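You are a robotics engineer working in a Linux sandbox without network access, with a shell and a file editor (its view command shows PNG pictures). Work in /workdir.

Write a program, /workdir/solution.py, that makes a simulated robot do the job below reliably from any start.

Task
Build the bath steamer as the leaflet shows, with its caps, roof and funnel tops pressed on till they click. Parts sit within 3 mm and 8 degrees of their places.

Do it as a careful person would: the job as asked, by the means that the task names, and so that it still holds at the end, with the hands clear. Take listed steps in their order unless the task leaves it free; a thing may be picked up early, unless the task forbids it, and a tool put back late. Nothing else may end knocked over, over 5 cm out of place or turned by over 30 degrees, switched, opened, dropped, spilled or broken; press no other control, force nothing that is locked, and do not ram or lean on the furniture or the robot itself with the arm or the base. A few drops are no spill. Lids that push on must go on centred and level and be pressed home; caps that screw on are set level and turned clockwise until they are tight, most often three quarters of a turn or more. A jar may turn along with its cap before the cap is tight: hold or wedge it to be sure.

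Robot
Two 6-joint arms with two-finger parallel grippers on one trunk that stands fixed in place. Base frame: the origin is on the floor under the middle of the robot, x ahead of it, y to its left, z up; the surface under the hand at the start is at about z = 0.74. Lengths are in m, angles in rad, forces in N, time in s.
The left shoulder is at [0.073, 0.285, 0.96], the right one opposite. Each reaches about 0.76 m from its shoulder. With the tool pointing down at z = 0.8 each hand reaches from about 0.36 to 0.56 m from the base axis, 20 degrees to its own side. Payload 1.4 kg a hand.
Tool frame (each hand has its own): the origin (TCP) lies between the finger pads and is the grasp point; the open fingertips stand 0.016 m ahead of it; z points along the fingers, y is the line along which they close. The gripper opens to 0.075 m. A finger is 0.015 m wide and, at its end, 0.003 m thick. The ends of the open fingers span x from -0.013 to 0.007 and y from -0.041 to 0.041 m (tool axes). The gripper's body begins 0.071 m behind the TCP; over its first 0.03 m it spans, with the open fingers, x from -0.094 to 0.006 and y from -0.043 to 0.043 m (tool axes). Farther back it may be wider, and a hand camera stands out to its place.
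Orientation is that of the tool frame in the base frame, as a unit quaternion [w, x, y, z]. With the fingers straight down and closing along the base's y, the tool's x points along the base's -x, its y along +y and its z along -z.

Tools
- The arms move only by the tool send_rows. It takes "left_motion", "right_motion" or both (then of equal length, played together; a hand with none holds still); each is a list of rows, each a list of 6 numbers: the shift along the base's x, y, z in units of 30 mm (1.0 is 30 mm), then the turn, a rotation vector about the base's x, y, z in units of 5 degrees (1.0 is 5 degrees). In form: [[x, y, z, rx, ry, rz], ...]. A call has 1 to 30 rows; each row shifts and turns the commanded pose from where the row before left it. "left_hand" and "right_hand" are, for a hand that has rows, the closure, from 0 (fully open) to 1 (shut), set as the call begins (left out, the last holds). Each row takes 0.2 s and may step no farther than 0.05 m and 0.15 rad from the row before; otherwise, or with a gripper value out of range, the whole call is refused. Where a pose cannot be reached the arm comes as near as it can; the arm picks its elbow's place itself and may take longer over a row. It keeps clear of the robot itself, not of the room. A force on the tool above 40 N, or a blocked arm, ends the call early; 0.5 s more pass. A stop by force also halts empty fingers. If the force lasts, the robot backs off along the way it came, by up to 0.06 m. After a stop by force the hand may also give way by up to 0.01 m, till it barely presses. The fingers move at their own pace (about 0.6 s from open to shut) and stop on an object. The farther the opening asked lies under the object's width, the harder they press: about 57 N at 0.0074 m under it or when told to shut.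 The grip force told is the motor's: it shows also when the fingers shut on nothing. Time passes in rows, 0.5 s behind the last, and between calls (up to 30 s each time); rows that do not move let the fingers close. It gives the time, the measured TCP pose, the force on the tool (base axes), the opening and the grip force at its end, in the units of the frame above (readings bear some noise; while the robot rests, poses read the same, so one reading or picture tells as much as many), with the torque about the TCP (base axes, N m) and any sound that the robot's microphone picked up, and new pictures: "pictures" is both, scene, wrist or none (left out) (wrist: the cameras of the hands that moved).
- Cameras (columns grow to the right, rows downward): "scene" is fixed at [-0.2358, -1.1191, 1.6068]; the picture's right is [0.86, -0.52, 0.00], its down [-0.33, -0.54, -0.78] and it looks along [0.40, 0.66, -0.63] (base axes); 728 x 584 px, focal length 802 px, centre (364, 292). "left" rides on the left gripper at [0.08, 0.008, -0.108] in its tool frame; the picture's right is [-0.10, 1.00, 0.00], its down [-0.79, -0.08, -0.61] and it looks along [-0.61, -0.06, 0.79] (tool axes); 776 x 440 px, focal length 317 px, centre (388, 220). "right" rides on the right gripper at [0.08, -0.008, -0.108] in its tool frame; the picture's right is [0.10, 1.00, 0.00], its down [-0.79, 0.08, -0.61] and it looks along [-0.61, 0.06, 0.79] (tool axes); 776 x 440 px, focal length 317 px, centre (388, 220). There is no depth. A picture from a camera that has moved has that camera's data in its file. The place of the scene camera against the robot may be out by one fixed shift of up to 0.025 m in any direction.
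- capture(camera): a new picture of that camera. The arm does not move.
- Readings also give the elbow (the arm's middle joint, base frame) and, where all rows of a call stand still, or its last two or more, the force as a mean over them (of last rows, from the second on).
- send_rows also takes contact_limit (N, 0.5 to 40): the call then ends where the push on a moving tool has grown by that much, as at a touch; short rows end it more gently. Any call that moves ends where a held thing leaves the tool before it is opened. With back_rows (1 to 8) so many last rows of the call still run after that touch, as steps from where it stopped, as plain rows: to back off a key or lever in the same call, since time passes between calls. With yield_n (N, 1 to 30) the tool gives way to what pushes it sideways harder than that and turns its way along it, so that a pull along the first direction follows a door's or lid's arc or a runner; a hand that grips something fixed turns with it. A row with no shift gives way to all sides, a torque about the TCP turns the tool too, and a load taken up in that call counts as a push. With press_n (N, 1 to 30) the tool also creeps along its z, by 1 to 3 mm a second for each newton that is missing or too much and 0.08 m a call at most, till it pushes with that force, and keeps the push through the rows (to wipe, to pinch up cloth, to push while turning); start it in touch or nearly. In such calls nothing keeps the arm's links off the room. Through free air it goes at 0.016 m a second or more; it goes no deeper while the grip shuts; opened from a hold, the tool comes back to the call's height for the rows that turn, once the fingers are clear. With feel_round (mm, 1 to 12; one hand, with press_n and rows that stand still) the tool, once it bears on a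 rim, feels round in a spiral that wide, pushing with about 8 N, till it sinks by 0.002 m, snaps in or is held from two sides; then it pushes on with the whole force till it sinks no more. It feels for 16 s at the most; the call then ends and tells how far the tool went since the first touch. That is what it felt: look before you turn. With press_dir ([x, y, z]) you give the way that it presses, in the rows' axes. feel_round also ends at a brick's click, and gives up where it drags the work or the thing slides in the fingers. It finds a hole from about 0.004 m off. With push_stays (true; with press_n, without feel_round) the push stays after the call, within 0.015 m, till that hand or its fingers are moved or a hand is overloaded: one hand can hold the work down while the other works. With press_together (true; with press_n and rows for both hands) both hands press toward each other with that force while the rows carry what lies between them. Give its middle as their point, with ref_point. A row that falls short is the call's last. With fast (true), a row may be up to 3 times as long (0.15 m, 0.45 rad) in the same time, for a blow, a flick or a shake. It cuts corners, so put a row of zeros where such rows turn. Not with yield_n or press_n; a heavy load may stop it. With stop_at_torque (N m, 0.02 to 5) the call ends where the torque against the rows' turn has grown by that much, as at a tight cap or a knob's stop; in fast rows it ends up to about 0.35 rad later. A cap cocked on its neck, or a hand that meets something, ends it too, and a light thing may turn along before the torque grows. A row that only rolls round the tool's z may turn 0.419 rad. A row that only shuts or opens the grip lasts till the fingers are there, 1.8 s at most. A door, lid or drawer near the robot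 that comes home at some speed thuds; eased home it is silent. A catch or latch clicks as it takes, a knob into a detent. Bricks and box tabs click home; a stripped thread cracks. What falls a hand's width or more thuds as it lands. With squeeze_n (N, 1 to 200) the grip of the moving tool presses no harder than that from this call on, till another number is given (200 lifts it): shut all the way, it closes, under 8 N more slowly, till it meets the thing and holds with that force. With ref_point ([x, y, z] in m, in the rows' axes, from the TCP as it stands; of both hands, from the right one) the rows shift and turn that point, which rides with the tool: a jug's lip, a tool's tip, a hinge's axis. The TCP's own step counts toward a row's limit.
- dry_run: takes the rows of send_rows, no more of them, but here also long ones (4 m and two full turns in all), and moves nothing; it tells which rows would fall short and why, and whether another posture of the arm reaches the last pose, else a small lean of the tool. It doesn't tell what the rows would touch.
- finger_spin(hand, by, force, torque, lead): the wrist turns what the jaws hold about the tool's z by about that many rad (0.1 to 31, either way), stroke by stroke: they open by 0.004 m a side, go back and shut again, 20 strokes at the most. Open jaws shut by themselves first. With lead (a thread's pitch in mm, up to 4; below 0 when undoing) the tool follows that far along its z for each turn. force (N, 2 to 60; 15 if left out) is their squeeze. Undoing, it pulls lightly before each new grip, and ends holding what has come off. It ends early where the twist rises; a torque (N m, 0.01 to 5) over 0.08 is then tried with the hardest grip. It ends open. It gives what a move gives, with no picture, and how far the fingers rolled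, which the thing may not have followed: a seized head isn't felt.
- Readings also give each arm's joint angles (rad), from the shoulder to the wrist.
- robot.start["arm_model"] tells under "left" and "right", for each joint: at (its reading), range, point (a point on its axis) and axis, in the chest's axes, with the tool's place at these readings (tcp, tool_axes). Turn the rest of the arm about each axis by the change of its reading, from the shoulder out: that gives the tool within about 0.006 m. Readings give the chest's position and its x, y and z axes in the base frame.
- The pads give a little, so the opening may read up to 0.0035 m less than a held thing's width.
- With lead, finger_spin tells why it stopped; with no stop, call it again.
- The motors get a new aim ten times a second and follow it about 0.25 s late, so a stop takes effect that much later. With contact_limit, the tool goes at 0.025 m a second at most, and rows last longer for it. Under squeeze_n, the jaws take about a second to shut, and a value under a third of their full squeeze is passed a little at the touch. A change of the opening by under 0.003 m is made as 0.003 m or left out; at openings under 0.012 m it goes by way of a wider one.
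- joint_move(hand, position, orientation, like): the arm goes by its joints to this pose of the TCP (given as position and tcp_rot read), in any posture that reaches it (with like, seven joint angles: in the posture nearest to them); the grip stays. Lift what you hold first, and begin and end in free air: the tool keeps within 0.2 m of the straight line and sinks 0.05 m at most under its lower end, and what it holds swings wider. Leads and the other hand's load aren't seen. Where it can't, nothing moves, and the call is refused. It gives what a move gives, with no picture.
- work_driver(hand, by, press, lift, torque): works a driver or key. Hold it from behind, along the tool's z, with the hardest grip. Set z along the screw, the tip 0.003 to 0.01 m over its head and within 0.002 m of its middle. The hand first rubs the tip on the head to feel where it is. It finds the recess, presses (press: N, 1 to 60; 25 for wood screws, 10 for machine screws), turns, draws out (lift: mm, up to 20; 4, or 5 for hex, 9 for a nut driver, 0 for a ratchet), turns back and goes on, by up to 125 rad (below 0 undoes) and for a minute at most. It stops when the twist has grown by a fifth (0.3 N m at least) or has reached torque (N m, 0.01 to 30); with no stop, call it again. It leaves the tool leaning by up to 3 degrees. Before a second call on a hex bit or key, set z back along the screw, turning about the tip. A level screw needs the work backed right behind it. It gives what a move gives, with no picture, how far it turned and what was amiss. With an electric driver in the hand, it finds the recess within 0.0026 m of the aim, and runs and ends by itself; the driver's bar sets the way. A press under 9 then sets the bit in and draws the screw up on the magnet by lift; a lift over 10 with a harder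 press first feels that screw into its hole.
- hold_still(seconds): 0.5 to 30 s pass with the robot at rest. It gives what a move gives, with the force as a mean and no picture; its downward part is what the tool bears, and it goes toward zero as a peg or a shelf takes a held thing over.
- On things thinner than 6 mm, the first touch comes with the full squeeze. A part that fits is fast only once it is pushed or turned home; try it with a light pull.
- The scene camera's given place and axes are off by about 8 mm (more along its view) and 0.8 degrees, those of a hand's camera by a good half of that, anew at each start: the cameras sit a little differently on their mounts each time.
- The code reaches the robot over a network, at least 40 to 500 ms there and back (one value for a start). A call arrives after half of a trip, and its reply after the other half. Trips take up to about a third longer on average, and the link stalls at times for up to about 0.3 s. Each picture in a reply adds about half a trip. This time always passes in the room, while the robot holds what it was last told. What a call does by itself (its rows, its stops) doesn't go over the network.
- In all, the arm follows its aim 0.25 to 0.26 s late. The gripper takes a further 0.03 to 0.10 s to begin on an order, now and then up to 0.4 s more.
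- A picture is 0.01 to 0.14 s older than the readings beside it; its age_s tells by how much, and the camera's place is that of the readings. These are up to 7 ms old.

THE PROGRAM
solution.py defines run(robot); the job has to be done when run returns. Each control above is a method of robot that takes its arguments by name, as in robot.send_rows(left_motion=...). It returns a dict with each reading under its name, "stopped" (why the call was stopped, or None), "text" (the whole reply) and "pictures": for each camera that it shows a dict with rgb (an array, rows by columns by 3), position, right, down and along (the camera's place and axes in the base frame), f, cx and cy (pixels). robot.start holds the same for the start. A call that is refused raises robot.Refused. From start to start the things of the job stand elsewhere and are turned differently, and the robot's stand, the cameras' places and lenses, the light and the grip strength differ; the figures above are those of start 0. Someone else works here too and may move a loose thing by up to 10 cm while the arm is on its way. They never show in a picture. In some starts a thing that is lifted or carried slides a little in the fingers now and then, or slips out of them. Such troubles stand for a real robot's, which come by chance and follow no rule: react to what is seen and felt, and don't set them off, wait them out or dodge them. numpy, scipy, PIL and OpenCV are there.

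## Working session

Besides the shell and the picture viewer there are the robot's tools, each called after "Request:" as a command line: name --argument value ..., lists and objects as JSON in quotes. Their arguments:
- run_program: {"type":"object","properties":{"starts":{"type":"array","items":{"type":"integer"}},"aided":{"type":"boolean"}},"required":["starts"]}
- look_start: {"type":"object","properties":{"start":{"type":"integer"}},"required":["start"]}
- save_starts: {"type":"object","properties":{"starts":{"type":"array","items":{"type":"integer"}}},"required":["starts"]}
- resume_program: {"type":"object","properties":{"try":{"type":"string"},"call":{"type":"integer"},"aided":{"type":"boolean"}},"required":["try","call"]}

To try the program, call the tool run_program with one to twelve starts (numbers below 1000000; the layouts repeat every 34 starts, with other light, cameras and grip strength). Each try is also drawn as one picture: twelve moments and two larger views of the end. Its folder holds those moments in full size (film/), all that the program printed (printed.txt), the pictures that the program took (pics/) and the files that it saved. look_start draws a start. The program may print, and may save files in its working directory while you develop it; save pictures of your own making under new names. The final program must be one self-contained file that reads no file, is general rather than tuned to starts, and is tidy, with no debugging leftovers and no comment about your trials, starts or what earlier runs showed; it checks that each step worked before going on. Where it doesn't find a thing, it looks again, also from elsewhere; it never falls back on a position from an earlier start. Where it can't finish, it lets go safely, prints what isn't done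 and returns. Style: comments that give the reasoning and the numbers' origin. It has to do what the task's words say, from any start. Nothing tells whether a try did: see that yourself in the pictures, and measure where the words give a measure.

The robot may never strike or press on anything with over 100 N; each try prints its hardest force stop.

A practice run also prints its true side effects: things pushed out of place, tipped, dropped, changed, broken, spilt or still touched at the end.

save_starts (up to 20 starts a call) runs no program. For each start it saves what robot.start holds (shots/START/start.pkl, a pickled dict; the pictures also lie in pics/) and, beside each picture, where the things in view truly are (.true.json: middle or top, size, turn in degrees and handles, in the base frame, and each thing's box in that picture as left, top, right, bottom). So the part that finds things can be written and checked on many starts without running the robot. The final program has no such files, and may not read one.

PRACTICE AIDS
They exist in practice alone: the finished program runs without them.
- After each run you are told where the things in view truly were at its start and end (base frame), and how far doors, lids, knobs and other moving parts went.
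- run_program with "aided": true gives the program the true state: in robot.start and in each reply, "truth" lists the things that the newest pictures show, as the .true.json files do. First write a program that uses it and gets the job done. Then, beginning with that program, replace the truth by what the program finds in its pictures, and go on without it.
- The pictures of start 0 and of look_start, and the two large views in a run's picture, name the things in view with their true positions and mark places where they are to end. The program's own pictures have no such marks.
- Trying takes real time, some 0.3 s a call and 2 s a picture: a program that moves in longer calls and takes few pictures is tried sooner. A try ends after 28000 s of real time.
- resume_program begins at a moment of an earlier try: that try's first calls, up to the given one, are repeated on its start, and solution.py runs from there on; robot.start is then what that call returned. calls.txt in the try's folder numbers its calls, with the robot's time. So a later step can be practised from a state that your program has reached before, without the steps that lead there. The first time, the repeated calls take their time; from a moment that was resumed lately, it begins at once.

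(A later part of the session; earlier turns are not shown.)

View /tmp/m.jpg

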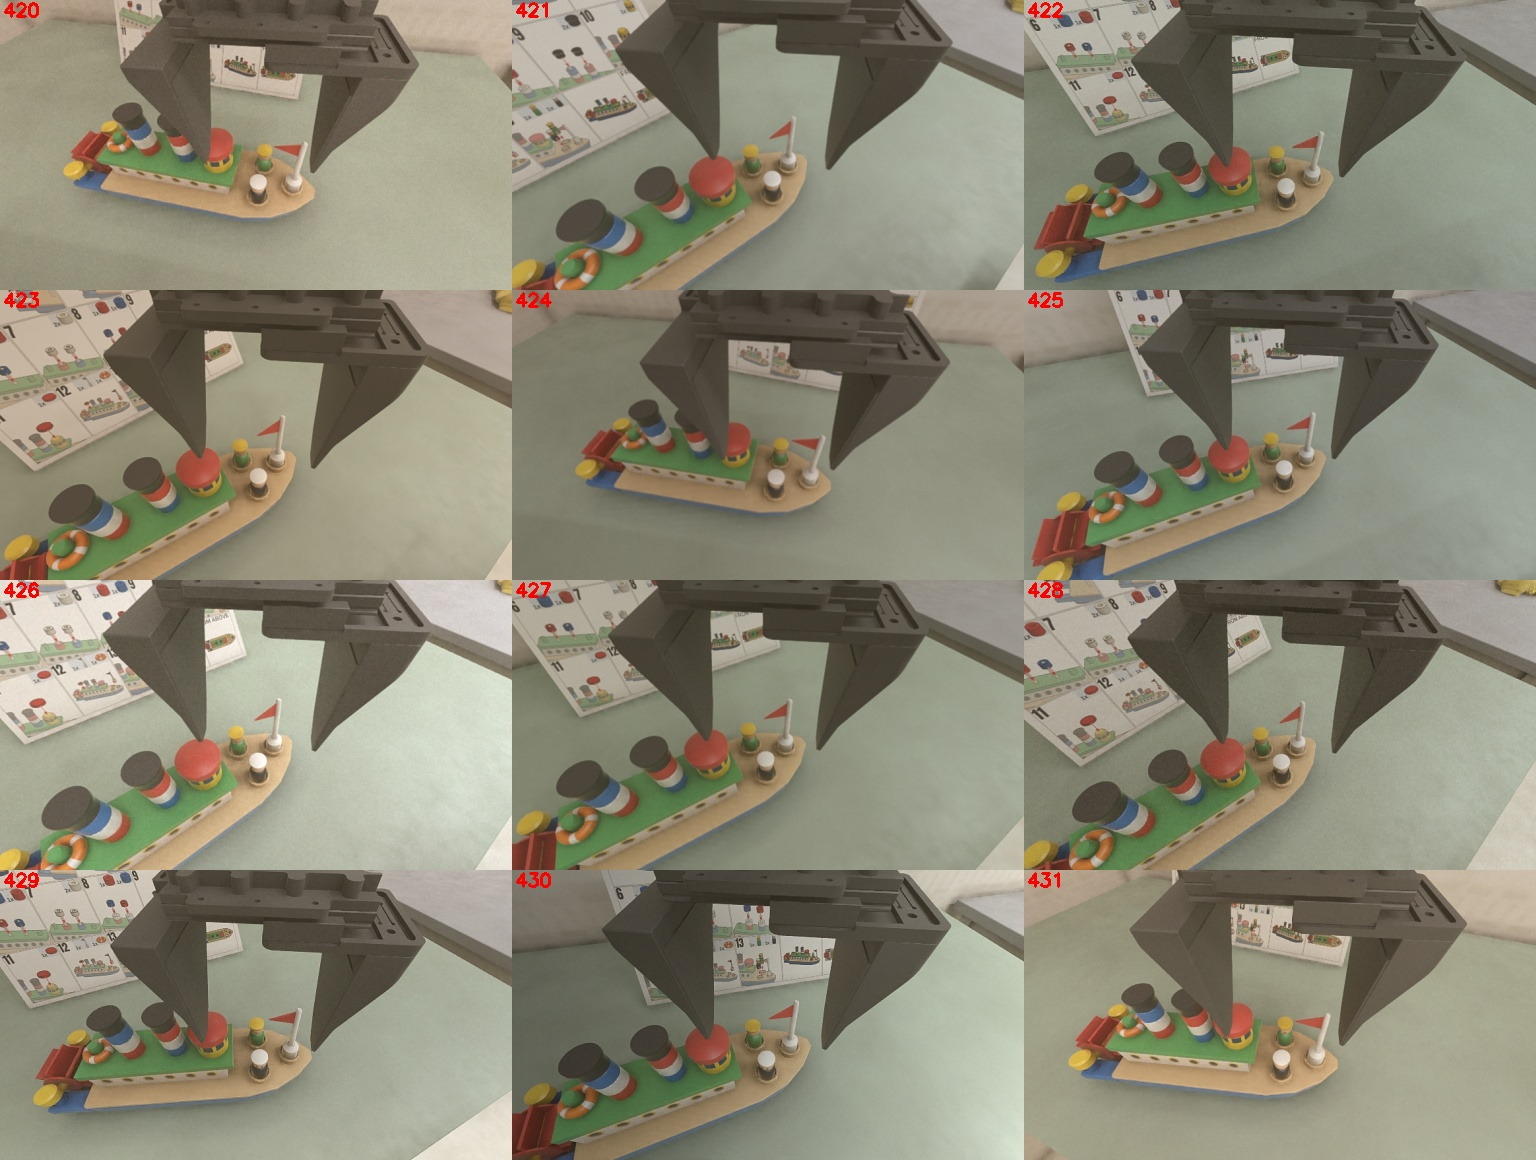

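```bash
cd /workdir && md5sum solution.py final_v3.py && ls runs/047_start420 runs/047_start420/film && cat runs/047_start420/printed.txt; cat endm.py
```

```text
e0617d92b4523c4ac822a7d58559c15e  solution.py
e0617d92b4523c4ac822a7d58559c15e  final_v3.py
runs/047_start420:
calls.txt
film
film.png
pics
printed.txt
solution.py

runs/047_start420/film:
00_0s.png
01_30s.png
02_77s.png
03_136s.png
04_197s.png
05_247s.png
06_343s.png
07_431s.png
08_601s.png
09_742s.png
10_973s.png
11_1056s.png
import sys,glob,cv2,numpy as np
ims=[]
for d in sys.argv[1:]:
    fs=sorted(glob.glob(d+'/pics/*_left.png')+glob.glob(d+'/pics/*_right.png'))
    def red(f):
        i=cv2.imread(f).astype(int); return (i.max(2)-i.min(2)>55).sum()
    im=cv2.imread(max(fs[-3:],key=red))[::-1,::-1]; im=cv2.resize(im,None,fx=.66,fy=.66,interpolation=cv2.INTER_AREA)
    cv2.putText(im,d[-3:],(3,16),0,.6,(0,0,255),2); ims.append(im)
cv2.imwrite('/tmp/m.jpg',np.vstack([np.hstack(ims[i:i+3]) for i in range(0,len(ims),3)]))
```

Request:
run_program --starts '[432,433,434,435,436,437,438,439,440,441,442,443]'

```text
start 432: the program ran to its end; ended at 1027 s after 539 calls; force stops 0; side effects: none; picture: runs/048_start432/film.png
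truly, at the start (base frame, m): steamer hull middle [0.503, -0.158, 0.806], turned -90.0 degrees; paddle wheel middle [0.4, 0.275, 0.766], turned 13.0 degrees; saloon middle [0.634, 0.043, 0.755], turned -58.0 degrees; upper deck middle [0.371, 0.115, 0.753], turned 94.0 degrees; wheelhouse middle [0.408, -0.073, 0.757], turned 140.0 degrees; lifebuoy middle [0.407, -0.246, 0.745], turned 59.0 degrees; red funnel ring middle [0.514, -0.449, 0.748], turned 13.0 degrees; blue funnel ring middle [0.629, -0.305, 0.748], turned 177.0 degrees; white funnel ring middle [0.589, -0.192, 0.748], turned -27.0 degrees; white funnel ring middle [0.606, -0.395, 0.748], turned 40.0 degrees; blue funnel ring middle [0.408, -0.135, 0.748], turned -114.0 degrees; red funnel ring middle [0.671, -0.369, 0.748], turned 171.0 degrees; toy captain middle [0.44, -0.498, 0.763], turned 53.0 degrees; toy sailor middle [0.391, -0.338, 0.763], turned -154.0 degrees; mast middle [0.332, -0.266, 0.788], turned -83.0 degrees; bearing cap middle [0.592, 0.219, 0.746], turned 71.0 degrees
truly, at the end (base frame, m): steamer hull middle [0.501, -0.158, 0.806], turned -92.0 degrees; paddle wheel middle [0.508, -0.007, 0.78], turned -92.0 degrees; saloon middle [0.503, -0.13, 0.791], turned -92.0 degrees; upper deck middle [0.503, -0.132, 0.819], turned -93.0 degrees; wheelhouse middle [0.499, -0.196, 0.832], turned -76.0 degrees; lifebuoy middle [0.507, -0.065, 0.82], turned 63.0 degrees; red funnel ring middle [0.504, -0.104, 0.823], turned 141.0 degrees; blue funnel ring middle [0.503, -0.104, 0.855], turned 117.0 degrees; white funnel ring middle [0.504, -0.104, 0.839], turned 17.0 degrees; white funnel ring middle [0.501, -0.155, 0.839], turned 120.0 degrees; blue funnel ring middle [0.501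, -0.155, 0.823], turned 143.0 degrees; red funnel ring middle [0.501, -0.154, 0.855], turned -159.0 degrees; toy captain middle [0.475, -0.249, 0.799], turned 85.0 degrees; toy sailor middle [0.521, -0.251, 0.799], turned -127.0 degrees; mast middle [0.496, -0.281, 0.824], turned -90.0 degrees; bearing cap middle [0.546, -0.008, 0.792], turned 136.0 degrees

start 433: the program ran to its end; ended at 1190 s after 623 calls; force stops 0; side effects: none; picture: runs/048_start433/film.png
truly, at the start (base frame, m): steamer hull middle [0.469, -0.156, 0.806], turned 92.0 degrees; paddle wheel middle [0.577, 0.363, 0.766], turned -77.0 degrees; saloon middle [0.589, 0.138, 0.755], turned -67.0 degrees; upper deck middle [0.463, 0.229, 0.753], turned -96.0 degrees; wheelhouse middle [0.442, 0.051, 0.757], turned 134.0 degrees; lifebuoy middle [0.405, -0.48, 0.745], turned -39.0 degrees; red funnel ring middle [0.375, -0.404, 0.748], turned 158.0 degrees; blue funnel ring middle [0.581, -0.324, 0.748], turned -40.0 degrees; white funnel ring middle [0.688, -0.389, 0.748], turned -138.0 degrees; white funnel ring middle [0.652, -0.437, 0.748], turned -98.0 degrees; blue funnel ring middle [0.341, -0.151, 0.748], turned 33.0 degrees; red funnel ring middle [0.457, -0.366, 0.748], turned -6.0 degrees; toy captain middle [0.606, -0.271, 0.763], turned -37.0 degrees; toy sailor middle [0.377, -0.204, 0.763], turned -42.0 degrees; mast middle [0.523, -0.481, 0.788], turned -117.0 degrees; bearing cap middle [0.382, 0.171, 0.746], turned -101.0 degrees
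truly, at the end (base frame, m): steamer hull middle [0.462, -0.157, 0.806], turned 96.0 degrees; paddle wheel middle [0.478, -0.306, 0.78], turned -84.0 degrees; saloon middle [0.465, -0.185, 0.791], turned -83.0 degrees; upper deck middle [0.465, -0.182, 0.819], turned 97.0 degrees; wheelhouse middle [0.458, -0.118, 0.832], turned -120.0 degrees; lifebuoy middle [0.474, -0.248, 0.82], turned -137.0 degrees; red funnel ring middle [0.462, -0.16, 0.855], turned -82.0 degrees; blue funnel ring middle [0.468, -0.21, 0.855], turned 78.0 degrees; white funnel ring middle [0.463, -0.16, 0.839], turned -122.0 degrees; white funnel ring middle [0.468, -0.21, 0.839], turned -12.0 degrees; blue funnel ring middle [0.463, -0.16, 0.823], turned 124.0 degrees; red funnel ring middle [0.468, -0.21, 0.823], turned 159.0 degrees; toy captain middle [0.475, -0.062, 0.799], turned -151.0 degrees; toy sailor middle [0.43, -0.068, 0.799], turned -170.0 degrees; mast middle [0.449, -0.035, 0.824], turned 95.0 degrees; bearing cap middle [0.517, -0.303, 0.792], turned -170.0 degrees

start 434: the program ran to its end; ended at 1278 s after 688 calls; force stops 0; side effects: none; picture: runs/048_start434/film.png
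truly, at the start (base frame, m): steamer hull middle [0.578, -0.116, 0.806], turned 47.0 degrees; paddle wheel middle [0.584, 0.149, 0.766], turned 141.0 degrees; saloon middle [0.644, 0.328, 0.755], turned 128.0 degrees; upper deck middle [0.435, 0.203, 0.753], turned -94.0 degrees; wheelhouse middle [0.378, -0.1, 0.757], turned -62.0 degrees; lifebuoy middle [0.354, 0.134, 0.745], turned 170.0 degrees; red funnel ring middle [0.438, -0.407, 0.748], turned -121.0 degrees; blue funnel ring middle [0.622, -0.472, 0.748], turned 17.0 degrees; white funnel ring middle [0.584, -0.412, 0.748], turned -45.0 degrees; white funnel ring middle [0.755, -0.392, 0.748], turned -123.0 degrees; blue funnel ring middle [0.361, -0.184, 0.748], turned 150.0 degrees; red funnel ring middle [0.368, -0.374, 0.748], turned -114.0 degrees; toy captain middle [0.526, -0.471, 0.763], turned -87.0 degrees; toy sailor middle [0.575, -0.315, 0.763], turned -162.0 degrees; mast middle [0.463, -0.333, 0.788], turned 135.0 degrees; bearing cap middle [0.526, 0.33, 0.746], turned -146.0 degrees
truly, at the end (base frame, m): steamer hull middle [0.438, -0.023, 0.806], turned 77.0 degrees; paddle wheel middle [0.405, -0.171, 0.78], turned -103.0 degrees; saloon middle [0.431, -0.051, 0.791], turned -103.0 degrees; upper deck middle [0.432, -0.048, 0.819], turned 77.0 degrees; wheelhouse middle [0.446, 0.014, 0.832], turned -52.0 degrees; lifebuoy middle [0.416, -0.112, 0.82], turned -133.0 degrees; red funnel ring middle [0.436, -0.027, 0.855], turned -138.0 degrees; white funnel ring middle [0.436, -0.027, 0.839], turned -130.0 degrees; toy captain middle [0.481, 0.061, 0.799], turned 26.0 degrees; toy sailor middle [0.436, 0.072, 0.799], turned -112.0 degrees; mast middle [0.465, 0.096, 0.824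], turned 78.0 degrees; bearing cap middle [0.441, -0.179, 0.792], turned 166.0 degrees; bearing cap middle [0.367, -0.162, 0.792], turned 50.0 degrees; wheelhouse roof middle [0.446, 0.014, 0.851], turned -100.0 degrees; funnel top middle [0.426, -0.075, 0.872], turned -74.0 degrees; funnel top middle [0.437, -0.026, 0.872], turned 154.0 degrees

start 435: the program ran to its end; ended at 1156 s after 521 calls; force stops 0; side effects: none; picture: runs/048_start435/film.png
truly, at the start (base frame, m): steamer hull middle [0.426, -0.25, 0.806], turned -92.0 degrees; paddle wheel middle [0.43, 0.014, 0.766], turned -82.0 degrees; saloon middle [0.57, 0.161, 0.755], turned -64.0 degrees; upper deck middle [0.288, -0.103, 0.753], turned 111.0 degrees; wheelhouse middle [0.287, 0.113, 0.757], turned -84.0 degrees; lifebuoy middle [0.642, -0.198, 0.745], turned 125.0 degrees; red funnel ring middle [0.492, -0.553, 0.748], turned -137.0 degrees; blue funnel ring middle [0.281, -0.334, 0.748], turned 113.0 degrees; white funnel ring middle [0.515, -0.197, 0.748], turned 43.0 degrees; white funnel ring middle [0.397, -0.474, 0.748], turned -119.0 degrees; blue funnel ring middle [0.48, -0.464, 0.748], turned 141.0 degrees; red funnel ring middle [0.327, -0.572, 0.748], turned -151.0 degrees; toy captain middle [0.343, -0.479, 0.763], turned -2.0 degrees; toy sailor middle [0.332, -0.256, 0.763], turned 142.0 degrees; mast middle [0.435, -0.576, 0.788], turned 133.0 degrees; bearing cap middle [0.311, 0.029, 0.746], turned -49.0 degrees
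truly, at the end (base frame, m): steamer hull middle [0.425, -0.251, 0.806], turned -93.0 degrees; paddle wheel middle [0.433, -0.1, 0.78], turned -93.0 degrees; saloon middle [0.427, -0.222, 0.791], turned 87.0 degrees; upper deck middle [0.427, -0.226, 0.819], turned -93.0 degrees; wheelhouse middle [0.424, -0.288, 0.832], turned 29.0 degrees; lifebuoy middle [0.431, -0.158, 0.82], turned -171.0 degrees; red funnel ring middle [0.425, -0.247, 0.855], turned 59.0 degrees; blue funnel ring middle [0.428, -0.198, 0.855], turned -147.0 degrees; white funnel ring middle [0.428, -0.197, 0.839], turned 178.0 degrees; white funnel ring middle [0.426, -0.247, 0.839], turned -180.0 degrees; red funnel ring middle [0.428, -0.197, 0.823], turned 28.0 degrees; toy captain middle [0.397, -0.342, 0.799], turned 56.0 degrees; toy sailor middle [0.443, -0.345, 0.799], turned -108.0 degrees; mast middle [0.418, -0.373, 0.824], turned -93.0 degrees; bearing cap middle [0.471, -0.102, 0.792], turned -71.0 degrees; bearing cap middle [0.395, -0.098, 0.792], turned -158.0 degrees

start 436: the program ran to its end; ended at 1053 s after 545 calls; force stops 0; side effects: none; picture: runs/048_start436/film.png
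truly, at the start (base frame, m): steamer hull middle [0.449, -0.137, 0.806], turned -90.0 degrees; paddle wheel middle [0.533, 0.177, 0.766], turned -57.0 degrees; saloon middle [0.469, 0.39, 0.755], turned -1.0 degrees; upper deck middle [0.333, 0.141, 0.753], turned -83.0 degrees; wheelhouse middle [0.259, 0.13, 0.757], turned 93.0 degrees; lifebuoy middle [0.459, 0.073, 0.745], turned -111.0 degrees; red funnel ring middle [0.327, -0.328, 0.748], turned 155.0 degrees; blue funnel ring middle [0.445, -0.457, 0.748], turned -37.0 degrees; white funnel ring middle [0.318, -0.584, 0.748], turned 103.0 degrees; white funnel ring middle [0.404, -0.513, 0.748], turned 77.0 degrees; blue funnel ring middle [0.345, -0.434, 0.748], turned 133.0 degrees; red funnel ring middle [0.292, -0.46, 0.748], turned -36.0 degrees; toy captain middle [0.601, -0.103, 0.763], turned -89.0 degrees; toy sailor middle [0.54, -0.33, 0.763], turned 118.0 degrees; mast middle [0.317, -0.024, 0.788], turned 88.0 degrees; bearing cap middle [0.341, -0.088, 0.746], turned -20.0 degrees
truly, at the end (base frame, m): steamer hull middle [0.447, -0.135, 0.806], turned -91.0 degrees; paddle wheel middle [0.451, 0.016, 0.78], turned -91.0 degrees; saloon middle [0.449, -0.108, 0.791], turned -91.0 degrees; upper deck middle [0.448, -0.11, 0.819], turned -92.0 degrees; wheelhouse middle [0.446, -0.173, 0.832], turned 114.0 degrees; lifebuoy middle [0.45, -0.044, 0.82], turned -93.0 degrees; red funnel ring middle [0.448, -0.132, 0.855], turned -126.0 degrees; blue funnel ring middle [0.449, -0.082, 0.855], turned 105.0 degrees; white funnel ring middle [0.449, -0.083, 0.839], turned 84.0 degrees; white funnel ring middle [0.448, -0.132, 0.839], turned -126.0 degrees; blue funnel ring middle [0.448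, -0.132, 0.823], turned -66.0 degrees; red funnel ring middle [0.449, -0.082, 0.823], turned 123.0 degrees; toy captain middle [0.423, -0.226, 0.799], turned -153.0 degrees; toy sailor middle [0.469, -0.228, 0.799], turned 50.0 degrees; mast middle [0.444, -0.259, 0.824], turned -91.0 degrees; bearing cap middle [0.489, 0.015, 0.792], turned -138.0 degrees

start 437: the program ran to its end; ended at 1129 s after 626 calls; force stops 0; side effects: none; picture: runs/048_start437/film.png
truly, at the start (base frame, m): steamer hull middle [0.545, -0.16, 0.806], turned -91.0 degrees; paddle wheel middle [0.67, 0.171, 0.766], turned -82.0 degrees; saloon middle [0.689, 0.022, 0.755], turned -42.0 degrees; upper deck middle [0.418, -0.011, 0.753], turned -109.0 degrees; wheelhouse middle [0.728, -0.212, 0.757], turned -128.0 degrees; lifebuoy middle [0.446, -0.384, 0.745], turned -71.0 degrees; red funnel ring middle [0.453, -0.294, 0.748], turned 59.0 degrees; blue funnel ring middle [0.416, -0.464, 0.748], turned -167.0 degrees; white funnel ring middle [0.541, -0.501, 0.748], turned -54.0 degrees; white funnel ring middle [0.715, -0.341, 0.748], turned -112.0 degrees; blue funnel ring middle [0.391, -0.259, 0.748], turned 45.0 degrees; red funnel ring middle [0.648, -0.263, 0.748], turned -173.0 degrees; toy captain middle [0.481, -0.512, 0.763], turned 103.0 degrees; toy sailor middle [0.74, -0.51, 0.763], turned -20.0 degrees; mast middle [0.381, -0.144, 0.788], turned 36.0 degrees; bearing cap middle [0.529, 0.242, 0.746], turned -151.0 degrees
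truly, at the end (base frame, m): steamer hull middle [0.549, -0.161, 0.806], turned -93.0 degrees; paddle wheel middle [0.558, -0.01, 0.78], turned 87.0 degrees; saloon middle [0.551, -0.132, 0.791], turned 87.0 degrees; upper deck middle [0.551, -0.136, 0.819], turned -93.0 degrees; wheelhouse middle [0.546, -0.199, 0.832], turned -91.0 degrees; lifebuoy middle [0.555, -0.069, 0.82], turned -161.0 degrees; red funnel ring middle [0.552, -0.108, 0.823], turned 162.0 degrees; blue funnel ring middle [0.549, -0.157, 0.823], turned 4.0 degrees; white funnel ring middle [0.552, -0.107, 0.839], turned 57.0 degrees; white funnel ring middle [0.549, -0.158, 0.839], turned -133.0 degrees; blue funnel ring middle [0.552, -0.108, 0.855], turned 128.0 degrees; red funnel ring middle [0.549, -0.158, 0.855], turned 167.0 degrees; toy captain middle [0.521, -0.251, 0.799], turned 28.0 degrees; toy sailor middle [0.568, -0.255, 0.799], turned 139.0 degrees; mast middle [0.543, -0.284, 0.824], turned -94.0 degrees; bearing cap middle [0.519, -0.008, 0.792], turned 128.0 degrees
Setback: the cap isn't where it was.

start 438: the program ran to its end; ended at 980 s after 515 calls; force stops 0; side effects: none; picture: runs/048_start438/film.png
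truly, at the start (base frame, m): steamer hull middle [0.433, -0.108, 0.806], turned -96.0 degrees; paddle wheel middle [0.557, 0.222, 0.766], turned 16.0 degrees; saloon middle [0.48, 0.341, 0.755], turned 9.0 degrees; upper deck middle [0.282, 0.028, 0.753], turned 100.0 degrees; wheelhouse middle [0.3, -0.257, 0.757], turned -75.0 degrees; lifebuoy middle [0.277, -0.46, 0.745], turned -88.0 degrees; red funnel ring middle [0.592, -0.048, 0.748], turned 146.0 degrees; blue funnel ring middle [0.505, -0.519, 0.748], turned -140.0 degrees; white funnel ring middle [0.224, -0.449, 0.748], turned -99.0 degrees; white funnel ring middle [0.607, -0.362, 0.748], turned 143.0 degrees; blue funnel ring middle [0.331, -0.111, 0.748], turned -105.0 degrees; red funnel ring middle [0.466, -0.375, 0.748], turned -13.0 degrees; toy captain middle [0.237, -0.231, 0.763], turned -105.0 degrees; toy sailor middle [0.347, -0.406, 0.763], turned -136.0 degrees; mast middle [0.536, -0.318, 0.788], turned 4.0 degrees; bearing cap middle [0.445, 0.178, 0.746], turned -172.0 degrees
truly, at the end (base frame, m): steamer hull middle [0.434, -0.107, 0.806], turned -96.0 degrees; paddle wheel middle [0.451, 0.043, 0.78], turned -96.0 degrees; saloon middle [0.437, -0.079, 0.791], turned -96.0 degrees; upper deck middle [0.437, -0.082, 0.819], turned -95.0 degrees; wheelhouse middle [0.431, -0.145, 0.832], turned -18.0 degrees; lifebuoy middle [0.443, -0.015, 0.82], turned -69.0 degrees; red funnel ring middle [0.434, -0.103, 0.855], turned 79.0 degrees; blue funnel ring middle [0.439, -0.054, 0.855], turned 35.0 degrees; white funnel ring middle [0.439, -0.054, 0.839], turned -15.0 degrees; white funnel ring middle [0.435, -0.104, 0.839], turned 127.0 degrees; blue funnel ring middle [0.435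, -0.104, 0.823], turned 157.0 degrees; red funnel ring middle [0.439, -0.054, 0.823], turned 91.0 degrees; toy captain middle [0.4, -0.196, 0.799], turned 105.0 degrees; toy sailor middle [0.446, -0.2, 0.799], turned 178.0 degrees; mast middle [0.42, -0.228, 0.824], turned -96.0 degrees; bearing cap middle [0.413, 0.047, 0.792], turned -89.0 degrees

start 439: the program ran to its end; ended at 1097 s after 544 calls; force stops 0; side effects: none; picture: runs/048_start439/film.png
truly, at the start (base frame, m): steamer hull middle [0.453, -0.098, 0.806], turned -89.0 degrees; paddle wheel middle [0.589, 0.048, 0.766], turned -180.0 degrees; saloon middle [0.56, 0.216, 0.755], turned 85.0 degrees; upper deck middle [0.31, 0.214, 0.753], turned 78.0 degrees; wheelhouse middle [0.326, -0.328, 0.757], turned 63.0 degrees; lifebuoy middle [0.331, 0.052, 0.745], turned 88.0 degrees; red funnel ring middle [0.475, -0.372, 0.748], turned 60.0 degrees; blue funnel ring middle [0.576, -0.307, 0.748], turned 29.0 degrees; white funnel ring middle [0.408, -0.34, 0.748], turned -132.0 degrees; white funnel ring middle [0.302, -0.413, 0.748], turned 26.0 degrees; blue funnel ring middle [0.271, -0.346, 0.748], turned -73.0 degrees; red funnel ring middle [0.316, -0.267, 0.748], turned -69.0 degrees; toy captain middle [0.57, -0.177, 0.763], turned -51.0 degrees; toy sailor middle [0.731, -0.373, 0.763], turned 158.0 degrees; mast middle [0.383, -0.554, 0.788], turned -179.0 degrees; bearing cap middle [0.294, -0.07, 0.746], turned -71.0 degrees
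truly, at the end (base frame, m): steamer hull middle [0.454, -0.098, 0.806], turned -90.0 degrees; paddle wheel middle [0.453, 0.053, 0.78], turned 91.0 degrees; saloon middle [0.454, -0.07, 0.791], turned 91.0 degrees; upper deck middle [0.454, -0.072, 0.819], turned -88.0 degrees; wheelhouse middle [0.455, -0.136, 0.832], turned -57.0 degrees; lifebuoy middle [0.451, -0.006, 0.82], turned 134.0 degrees; red funnel ring middle [0.453, -0.094, 0.855], turned -12.0 degrees; blue funnel ring middle [0.453, -0.045, 0.855], turned 108.0 degrees; white funnel ring middle [0.454, -0.094, 0.839], turned 177.0 degrees; white funnel ring middle [0.453, -0.044, 0.839], turned -28.0 degrees; blue funnel ring middle [0.454, -0.094, 0.823], turned 34.0 degrees; red funnel ring middle [0.454, -0.044, 0.823], turned -112.0 degrees; toy captain middle [0.431, -0.189, 0.799], turned 173.0 degrees; toy sailor middle [0.478, -0.19, 0.799], turned -105.0 degrees; mast middle [0.454, -0.22, 0.824], turned -89.0 degrees; bearing cap middle [0.415, 0.053, 0.792], turned -168.0 degrees
Setback: the red ring isn't where it was.

start 440: the program ran to its end; ended at 1074 s after 500 calls; force stops 0; side effects: none; picture: runs/048_start440/film.png
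truly, at the start (base frame, m): steamer hull middle [0.453, -0.208, 0.806], turned -90.0 degrees; paddle wheel middle [0.454, 0.069, 0.766], turned -116.0 degrees; saloon middle [0.682, 0.153, 0.755], turned -150.0 degrees; upper deck middle [0.3, -0.034, 0.753], turned 128.0 degrees; wheelhouse middle [0.563, -0.124, 0.757], turned 68.0 degrees; lifebuoy middle [0.542, -0.274, 0.745], turned -8.0 degrees; red funnel ring middle [0.325, -0.56, 0.748], turned 83.0 degrees; blue funnel ring middle [0.402, -0.608, 0.748], turned 112.0 degrees; white funnel ring middle [0.342, -0.386, 0.748], turned -28.0 degrees; white funnel ring middle [0.455, -0.652, 0.748], turned -49.0 degrees; blue funnel ring middle [0.549, -0.362, 0.748], turned 32.0 degrees; red funnel ring middle [0.278, -0.418, 0.748], turned 78.0 degrees; toy captain middle [0.389, -0.468, 0.763], turned 161.0 degrees; toy sailor middle [0.321, -0.33, 0.763], turned 114.0 degrees; mast middle [0.477, -0.528, 0.788], turned 108.0 degrees; bearing cap middle [0.603, 0.008, 0.746], turned 12.0 degrees
truly, at the end (base frame, m): steamer hull middle [0.45, -0.208, 0.806], turned -93.0 degrees; paddle wheel middle [0.458, -0.057, 0.78], turned -92.0 degrees; saloon middle [0.451, -0.18, 0.791], turned 87.0 degrees; upper deck middle [0.451, -0.183, 0.819], turned -93.0 degrees; wheelhouse middle [0.448, -0.246, 0.832], turned 176.0 degrees; lifebuoy middle [0.455, -0.116, 0.82], turned 41.0 degrees; red funnel ring middle [0.45, -0.204, 0.855], turned 122.0 degrees; blue funnel ring middle [0.452, -0.154, 0.855], turned -57.0 degrees; white funnel ring middle [0.452, -0.155, 0.839], turned -65.0 degrees; white funnel ring middle [0.45, -0.204, 0.839], turned -18.0 degrees; blue funnel ring middle [0.45, -0.204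, 0.823], turned 82.0 degrees; red funnel ring middle [0.453, -0.154, 0.823], turned -90.0 degrees; toy captain middle [0.423, -0.298, 0.799], turned 79.0 degrees; toy sailor middle [0.469, -0.301, 0.799], turned 37.0 degrees; mast middle [0.444, -0.33, 0.824], turned -91.0 degrees; bearing cap middle [0.419, -0.055, 0.792], turned 56.0 degrees

start 441: the program ran to its end; ended at 1308 s after 649 calls; force stops 0; side effects: none; picture: runs/048_start441/film.png
truly, at the start (base frame, m): steamer hull middle [0.553, -0.208, 0.806], turned -90.0 degrees; paddle wheel middle [0.504, 0.05, 0.766], turned 172.0 degrees; saloon middle [0.623, 0.293, 0.755], turned -132.0 degrees; upper deck middle [0.397, 0.001, 0.753], turned 77.0 degrees; wheelhouse middle [0.375, -0.428, 0.757], turned -15.0 degrees; lifebuoy middle [0.5, -0.429, 0.745], turned 2.0 degrees; red funnel ring middle [0.415, -0.153, 0.748], turned -38.0 degrees; blue funnel ring middle [0.463, -0.575, 0.748], turned -22.0 degrees; white funnel ring middle [0.705, -0.353, 0.748], turned -107.0 degrees; white funnel ring middle [0.377, -0.306, 0.748], turned -110.0 degrees; blue funnel ring middle [0.452, -0.355, 0.748], turned -6.0 degrees; red funnel ring middle [0.56, -0.428, 0.748], turned 23.0 degrees; toy captain middle [0.44, -0.228, 0.763], turned -153.0 degrees; toy sailor middle [0.473, -0.18, 0.763], turned -13.0 degrees; mast middle [0.585, -0.497, 0.788], turned -20.0 degrees; bearing cap middle [0.666, -0.058, 0.746], turned 51.0 degrees
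truly, at the end (base frame, m): steamer hull middle [0.549, -0.202, 0.806], turned -95.0 degrees; paddle wheel middle [0.562, -0.052, 0.78], turned 85.0 degrees; saloon middle [0.552, -0.175, 0.791], turned 86.0 degrees; upper deck middle [0.552, -0.177, 0.819], turned -94.0 degrees; wheelhouse middle [0.547, -0.241, 0.832], turned -128.0 degrees; lifebuoy middle [0.557, -0.11, 0.82], turned -107.0 degrees; red funnel ring middle [0.554, -0.15, 0.823], turned 18.0 degrees; blue funnel ring middle [0.554, -0.149, 0.855], turned 156.0 degrees; white funnel ring middle [0.55, -0.199, 0.839], turned -37.0 degrees; white funnel ring middle [0.554, -0.149, 0.839], turned -171.0 degrees; blue funnel ring middle [0.55, -0.199, 0.823], turned 110.0 degrees; red funnel ring middle [0.55, -0.199, 0.855], turned 13.0 degrees; toy captain middle [0.519, -0.292, 0.799], turned -112.0 degrees; toy sailor middle [0.565, -0.296, 0.799], turned 82.0 degrees; mast middle [0.539, -0.324, 0.824], turned -93.0 degrees; bearing cap middle [0.524, -0.049, 0.792], turned 22.0 degrees
Setback: the cap isn't where it was.

start 442: the program ran to its end; ended at 1110 s after 519 calls; force stops 0; side effects: none; picture: runs/048_start442/film.png
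truly, at the start (base frame, m): steamer hull middle [0.371, -0.192, 0.806], turned -91.0 degrees; paddle wheel middle [0.3, 0.052, 0.766], turned -79.0 degrees; saloon middle [0.51, 0.072, 0.755], turned -103.0 degrees; upper deck middle [0.285, 0.21, 0.753], turned 140.0 degrees; wheelhouse middle [0.265, -0.218, 0.757], turned 24.0 degrees; lifebuoy middle [0.481, -0.363, 0.745], turned -177.0 degrees; red funnel ring middle [0.212, -0.296, 0.748], turned 99.0 degrees; blue funnel ring middle [0.273, -0.401, 0.748], turned -9.0 degrees; white funnel ring middle [0.468, -0.064, 0.748], turned 37.0 degrees; white funnel ring middle [0.293, -0.494, 0.748], turned 63.0 degrees; blue funnel ring middle [0.569, -0.233, 0.748], turned 34.0 degrees; red funnel ring middle [0.492, -0.443, 0.748], turned -118.0 degrees; toy captain middle [0.194, -0.563, 0.763], turned 11.0 degrees; toy sailor middle [0.491, -0.284, 0.763], turned 21.0 degrees; mast middle [0.347, -0.494, 0.788], turned -87.0 degrees; bearing cap middle [0.404, 0.23, 0.746], turned 113.0 degrees
truly, at the end (base frame, m): steamer hull middle [0.375, -0.19, 0.806], turned -90.0 degrees; paddle wheel middle [0.374, -0.039, 0.78], turned -90.0 degrees; saloon middle [0.374, -0.161, 0.791], turned -90.0 degrees; upper deck middle [0.375, -0.166, 0.819], turned -89.0 degrees; wheelhouse middle [0.375, -0.229, 0.832], turned 18.0 degrees; lifebuoy middle [0.374, -0.099, 0.82], turned -114.0 degrees; red funnel ring middle [0.375, -0.187, 0.855], turned -42.0 degrees; blue funnel ring middle [0.374, -0.186, 0.823], turned 149.0 degrees; white funnel ring middle [0.375, -0.136, 0.839], turned -174.0 degrees; white funnel ring middle [0.375, -0.186, 0.839], turned -58.0 degrees; blue funnel ring middle [0.375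, -0.136, 0.855], turned 40.0 degrees; red funnel ring middle [0.374, -0.136, 0.823], turned 107.0 degrees; toy captain middle [0.352, -0.282, 0.799], turned -26.0 degrees; toy sailor middle [0.398, -0.282, 0.799], turned -38.0 degrees; mast middle [0.375, -0.313, 0.824], turned -90.0 degrees; bearing cap middle [0.336, -0.039, 0.792], turned -39.0 degrees

start 443: the program ran to its end; ended at 1103 s after 537 calls; force stops 1, the hardest at 48 N; side effects: none; picture: runs/048_start443/film.png
truly, at the start (base frame, m): steamer hull middle [0.399, -0.069, 0.806], turned -92.0 degrees; paddle wheel middle [0.222, 0.067, 0.766], turned 180.0 degrees; saloon middle [0.487, 0.299, 0.755], turned 178.0 degrees; upper deck middle [0.294, 0.31, 0.753], turned 84.0 degrees; wheelhouse middle [0.311, 0.158, 0.757], turned 2.0 degrees; lifebuoy middle [0.514, -0.387, 0.745], turned -38.0 degrees; red funnel ring middle [0.307, -0.174, 0.748], turned 57.0 degrees; blue funnel ring middle [0.491, -0.217, 0.748], turned -94.0 degrees; white funnel ring middle [0.251, -0.217, 0.748], turned 116.0 degrees; white funnel ring middle [0.504, -0.109, 0.748], turned -3.0 degrees; blue funnel ring middle [0.234, -0.052, 0.748], turned -99.0 degrees; red funnel ring middle [0.456, -0.267, 0.748], turned 81.0 degrees; toy captain middle [0.37, -0.282, 0.763], turned -151.0 degrees; toy sailor middle [0.302, -0.005, 0.763], turned -162.0 degrees; mast middle [0.5, -0.447, 0.788], turned 180.0 degrees; bearing cap middle [0.505, 0.223, 0.746], turned 149.0 degrees
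truly, at the end (base frame, m): steamer hull middle [0.4, -0.071, 0.806], turned -92.0 degrees; paddle wheel middle [0.406, 0.08, 0.78], turned 88.0 degrees; saloon middle [0.401, -0.044, 0.791], turned 88.0 degrees; upper deck middle [0.401, -0.046, 0.819], turned -90.0 degrees; wheelhouse middle [0.4, -0.11, 0.832], turned 136.0 degrees; lifebuoy middle [0.4, 0.021, 0.82], turned -47.0 degrees; red funnel ring middle [0.4, -0.068, 0.855], turned -52.0 degrees; blue funnel ring middle [0.4, -0.067, 0.823], turned -173.0 degrees; white funnel ring middle [0.4, -0.068, 0.839], turned 101.0 degrees; white funnel ring middle [0.402, -0.018, 0.839], turned -61.0 degrees; blue funnel ring middle [0.402, -0.018, 0.855], turned -34.0 degrees; red funnel ring middle [0.401, -0.018, 0.823], turned -144.0 degrees; toy captain middle [0.374, -0.162, 0.799], turned -45.0 degrees; mast middle [0.396, -0.193, 0.824], turned -92.0 degrees; bearing cap middle [0.367, 0.081, 0.792], turned -107.0 degrees; bearing cap middle [0.443, 0.079, 0.792], turned 117.0 degrees
Setback: the saloon isn't where it was.
Setback: the left arm stopped: stopped in row 6 (left hand): the force on the tool passed its limit at 48 N (the readings are from after the stop); the commanded pose is now the measured one.
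```

```bash
cd /workdir && md5sum solution.py final_v3.py && python3 endm.py runs/048_* && head -c 600 runs/048_start443/calls.txt; echo; grep -n -i "stop\|limit" runs/048_start443/calls.txt | cut -c1-220 | head -20; ls runs/048_start443/pics | grep png | head -60 | tr '\n' ' '
```

```text
e0617d92b4523c4ac822a7d58559c15e  solution.py
e0617d92b4523c4ac822a7d58559c15e  final_v3.py
1 4.7 s send_rows
2 11.0 s send_rows
3 18.0 s send_rows
4 21.0 s send_rows
5 24.4 s send_rows
6 28.9 s send_rows
7 31.6 s send_rows
8 35.7 s send_rows
9 39.4 s send_rows
10 42.6 s send_rows
11 46.4 s send_rows
12 49.4 s send_rows
13 55.1 s send_rows
14 58.2 s send_rows
15 62.0 s send_rows
16 66.0 s send_rows
17 71.3 s send_rows
18 76.3 s send_rows
19 79.5 s send_rows
20 82.8 s send_rows
21 116.9 s send_rows
22 120.0 s send_rows
23 121.6 s send_rows
24 122.7 s send_rows
25 123.6 s send_rows
26 124.5 s send_rows
27 126.3 s send_rows
28 127.6 s send_rows
29 133.4 s send_rows
30 135.9 s send_rows

000_left.png 000_right.png 000_scene.png 001_right.png 002_left.png 004_right.png 006_right.png 007_right.png 009_right.png 010_right.png 012_right.png 013_right.png 015_right.png 016_right.png 018_right.png 021_left.png 022_left.png 024_left.png 025_left.png 027_left.png 029_left.png 030_left.png 032_left.png 034_left.png 042_left.png 044_left.png 054_left.png 057_left.png 059_left.png 060_left.png 062_left.png 063_left.png 065_left.png 073_left.png 074_left.png 089_left.png 090_left.png 091_left.png 099_left.png 101_left.png 115_left.png 116_left.png 117_left.png 118_left.png 120_left.png 121_left.png 122_left.png 123_left.png 131_left.png 132_left.png 142_left.png 145_left.png 153_left.png 154_left.png 156_left.png 165_left.png 166_left.png 176_left.png 180_left.png 182_left.png 
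```

View /workdir/runs/048_start443/film.png

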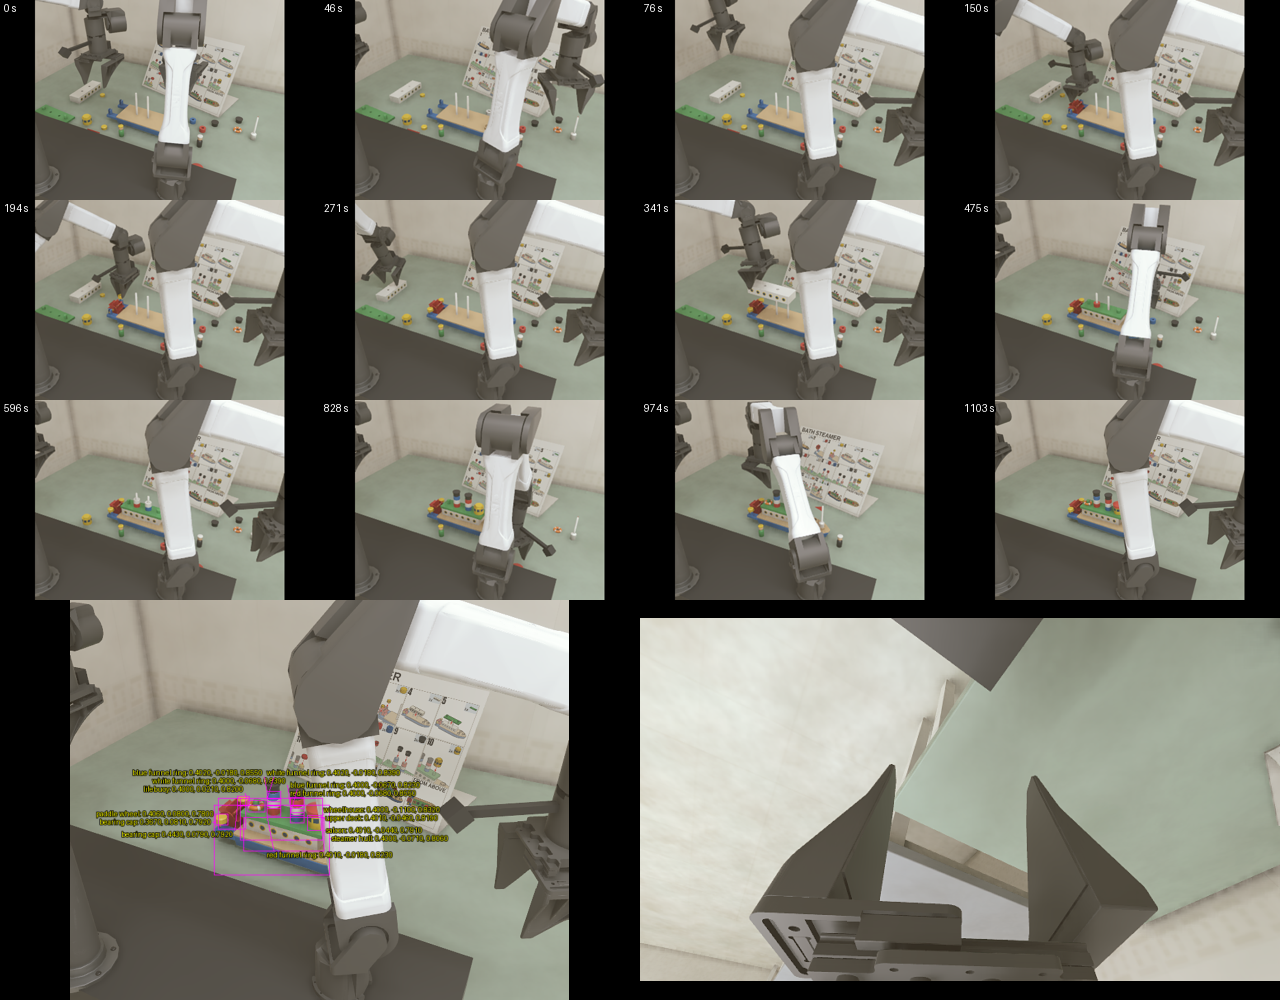

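View /tmp/m.jpg

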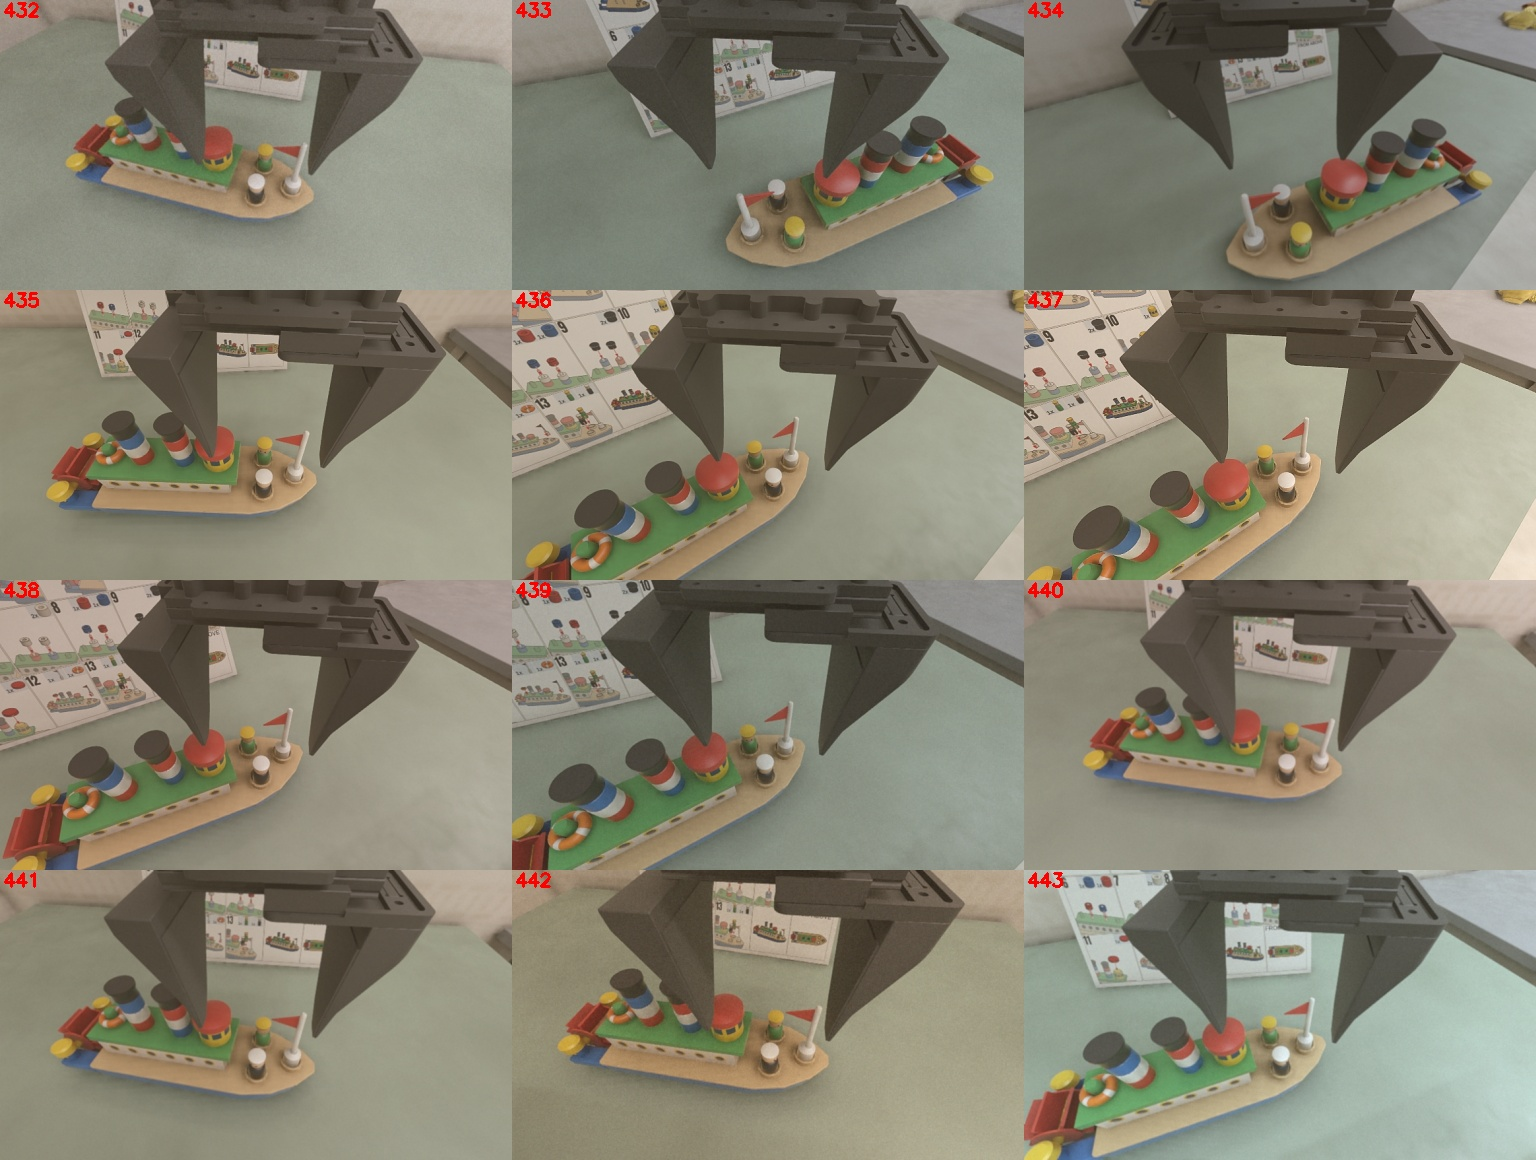

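```bash
cd /workdir && sed -n 110,215p runs/048_start443/calls.txt | awk '{printf "%s:%s ", $1,$2} END{print ""}'; ls runs/048_start443/pics | grep left.png | tr '\n' ' '; cat mont.py; grep -n "arm stopped" -B25 -A12 solution.py
```

```text
110:292.0 111:292.9 112:293.8 113:294.7 114:296.9 115:298.6 116:307.1 117:312.0 118:313.4 119:314.3 120:315.2 121:316.1 122:317.0 123:317.9 124:319.2 125:320.9 126:323.8 127:326.2 128:327.8 129:328.9 130:329.8 131:330.7 132:332.5 133:333.8 134:341.0 135:342.1 136:345.4 137:347.0 138:348.0 139:348.9 140:349.8 141:350.7 142:351.6 143:352.4 144:355.8 145:356.9 146:358.2 147:360.0 148:361.1 149:362.8 150:371.7 151:374.0 152:376.5 153:377.9 154:379.2 155:380.1 156:381.0 157:382.4 158:383.6 159:390.8 160:396.5 161:400.3 162:401.9 163:402.9 164:403.8 165:404.7 166:405.6 167:406.5 168:407.4 169:409.7 170:410.8 171:412.1 172:413.9 173:415.2 174:417.1 175:424.1 176:429.0 177:431.8 178:433.3 179:434.2 180:435.1 181:436.0 182:437.3 183:438.6 184:445.4 185:447.3 186:450.0 187:451.7 188:452.7 189:453.6 190:454.5 191:455.4 192:456.3 193:457.2 194:459.3 195:460.4 196:461.8 197:463.6 198:464.7 199:466.4 200:475.2 201:478.1 202:479.6 203:480.5 204:481.4 205:482.3 206:483.5 207:484.7 208:489.8 209:492.7 210:494.5 211:495.4 212:496.3 213:497.2 214:498.1 215:499.0 
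000_left.png 002_left.png 021_left.png 022_left.png 024_left.png 025_left.png 027_left.png 029_left.png 030_left.png 032_left.png 034_left.png 042_left.png 044_left.png 054_left.png 057_left.png 059_left.png 060_left.png 062_left.png 063_left.png 065_left.png 073_left.png 074_left.png 089_left.png 090_left.png 091_left.png 099_left.png 101_left.png 115_left.png 116_left.png 117_left.png 118_left.png 120_left.png 121_left.png 122_left.png 123_left.png 131_left.png 132_left.png 142_left.png 145_left.png 153_left.png 154_left.png 156_left.png 165_left.png 166_left.png 176_left.png 180_left.png 182_left.png 183_left.png 192_left.png 193_left.png 204_left.png 207_left.png 310_left.png 311_left.png 318_left.png 319_left.png 334_left.png 337_left.png import cv2,numpy as np,sys
def mont(ims,cols,scale=1.0):
    ims=[cv2.resize(i,None,fx=scale,fy=scale,interpolation=cv2.INTER_AREA if scale<1 else cv2.INTER_CUBIC) for i in ims]
    h=max(i.shape[0] for i in ims); w=max(i.shape[1] for i in ims)
    rows=(len(ims)+cols-1)//cols
    o=np.zeros((rows*h,cols*w,3),np.uint8)
    for k,i in enumerate(ims):
        o[k//cols*h:k//cols*h+i.shape[0],k%cols*w:k%cols*w+i.shape[1]]=i
    return o
if __name__=='__main__':
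    out,cols,scale=sys.argv[1],int(sys.argv[2]),float(sys.argv[3])
    ims=[]
    for f in sys.argv[4:]:
        i=cv2.imread(f); cv2.putText(i,f[-32:],(5,22),0,0.7,(0,0,255),2); ims.append(i)
    cv2.imwrite(out,mont(ims,cols,scale))
1507-        return [(self.held.solids, self.hold)] if self.held else []
1508-
1509-    @property
1510-    def sagged(self):
1511-        """Whether the held thing has slid down to where it is thinner, as a figure to its
1512-        hat or the mast to its pole. In a steady grip the opening shrinks by under 0.5 mm."""
1513-        return bool(self.held) and self.opening < self.width - 0.6 * MM
1514-
1515-    def send(self, commands, opening=None, **options):
1516-        """Play commanded poses, one a row."""
1517-        if opening is not None:
1518-            options[self.side + "_hand"] = float(np.clip(1 - opening / OPEN, 0, 1))
1519-        rows = np.array([gap(b, a) for a, b in zip([self.command] + commands, commands)])
1520-        options[self.side + "_motion"] = (rows / np.repeat((30 * MM, 5 * DEG), 3)).tolist()
1521-        self.note(self.robot.send_rows(**options))
1522-        self.clicks += any(sound in str(self.reply.get("heard")) for sound in ("snap", "click"))
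1523-        # After a stop or a row that fell short, the robot's next row starts from where it got to.
1524-        stopped, short = self.reply["stopped"], "out of reach" in self.reply["text"]
1525-        self.command = self.read if stopped or short else commands[-1]
1526-        self.trim *= not (stopped or short)
1527-        self.aim = nudged(self.command, -self.trim)
1528-        if self.held and self.opening < (3 * MM if self.held.kind == "mast" else 0.6 * self.width):
1529-            self.held.last, dropped, self.held = self.tool @ self.hold, self.held, None
1530-            raise Trouble(f"the {dropped} slipped out of the fingers")
1531-        if stopped or norm(gap(self.command, commands[-1])[:3]) > 0.02:
1532:            raise Trouble(f"the {self.side} arm stopped: {stopped or 'out of reach'}")
1533-
1534-    def play(self, way, pace=0.04, pictures="none", **options):
1535-        """Follow a list of readings in rows of at most pace (m) and 0.13 rad.
1536-        The robot allows 0.05 m and 0.15 rad a row, and 30 rows a call."""
1537-        # A picture is older than the readings beside it, so the arm first comes to rest.
1538-        way = [nudged(read, self.trim) for read in way + way[-1:] * 2 * (pictures != "none")]
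1539-        while way:
1540-            commands = [self.command]
1541-            while way and len(commands) <= 30:
1542-                step = gap(way[0], commands[-1])
1543-                count = 1 + int(max(norm(step[:3]) / pace, norm(step[3:]) / 0.13))
1544-                commands.append(way.pop(0) if count == 1 else nudged(commands[-1], step / count))
```

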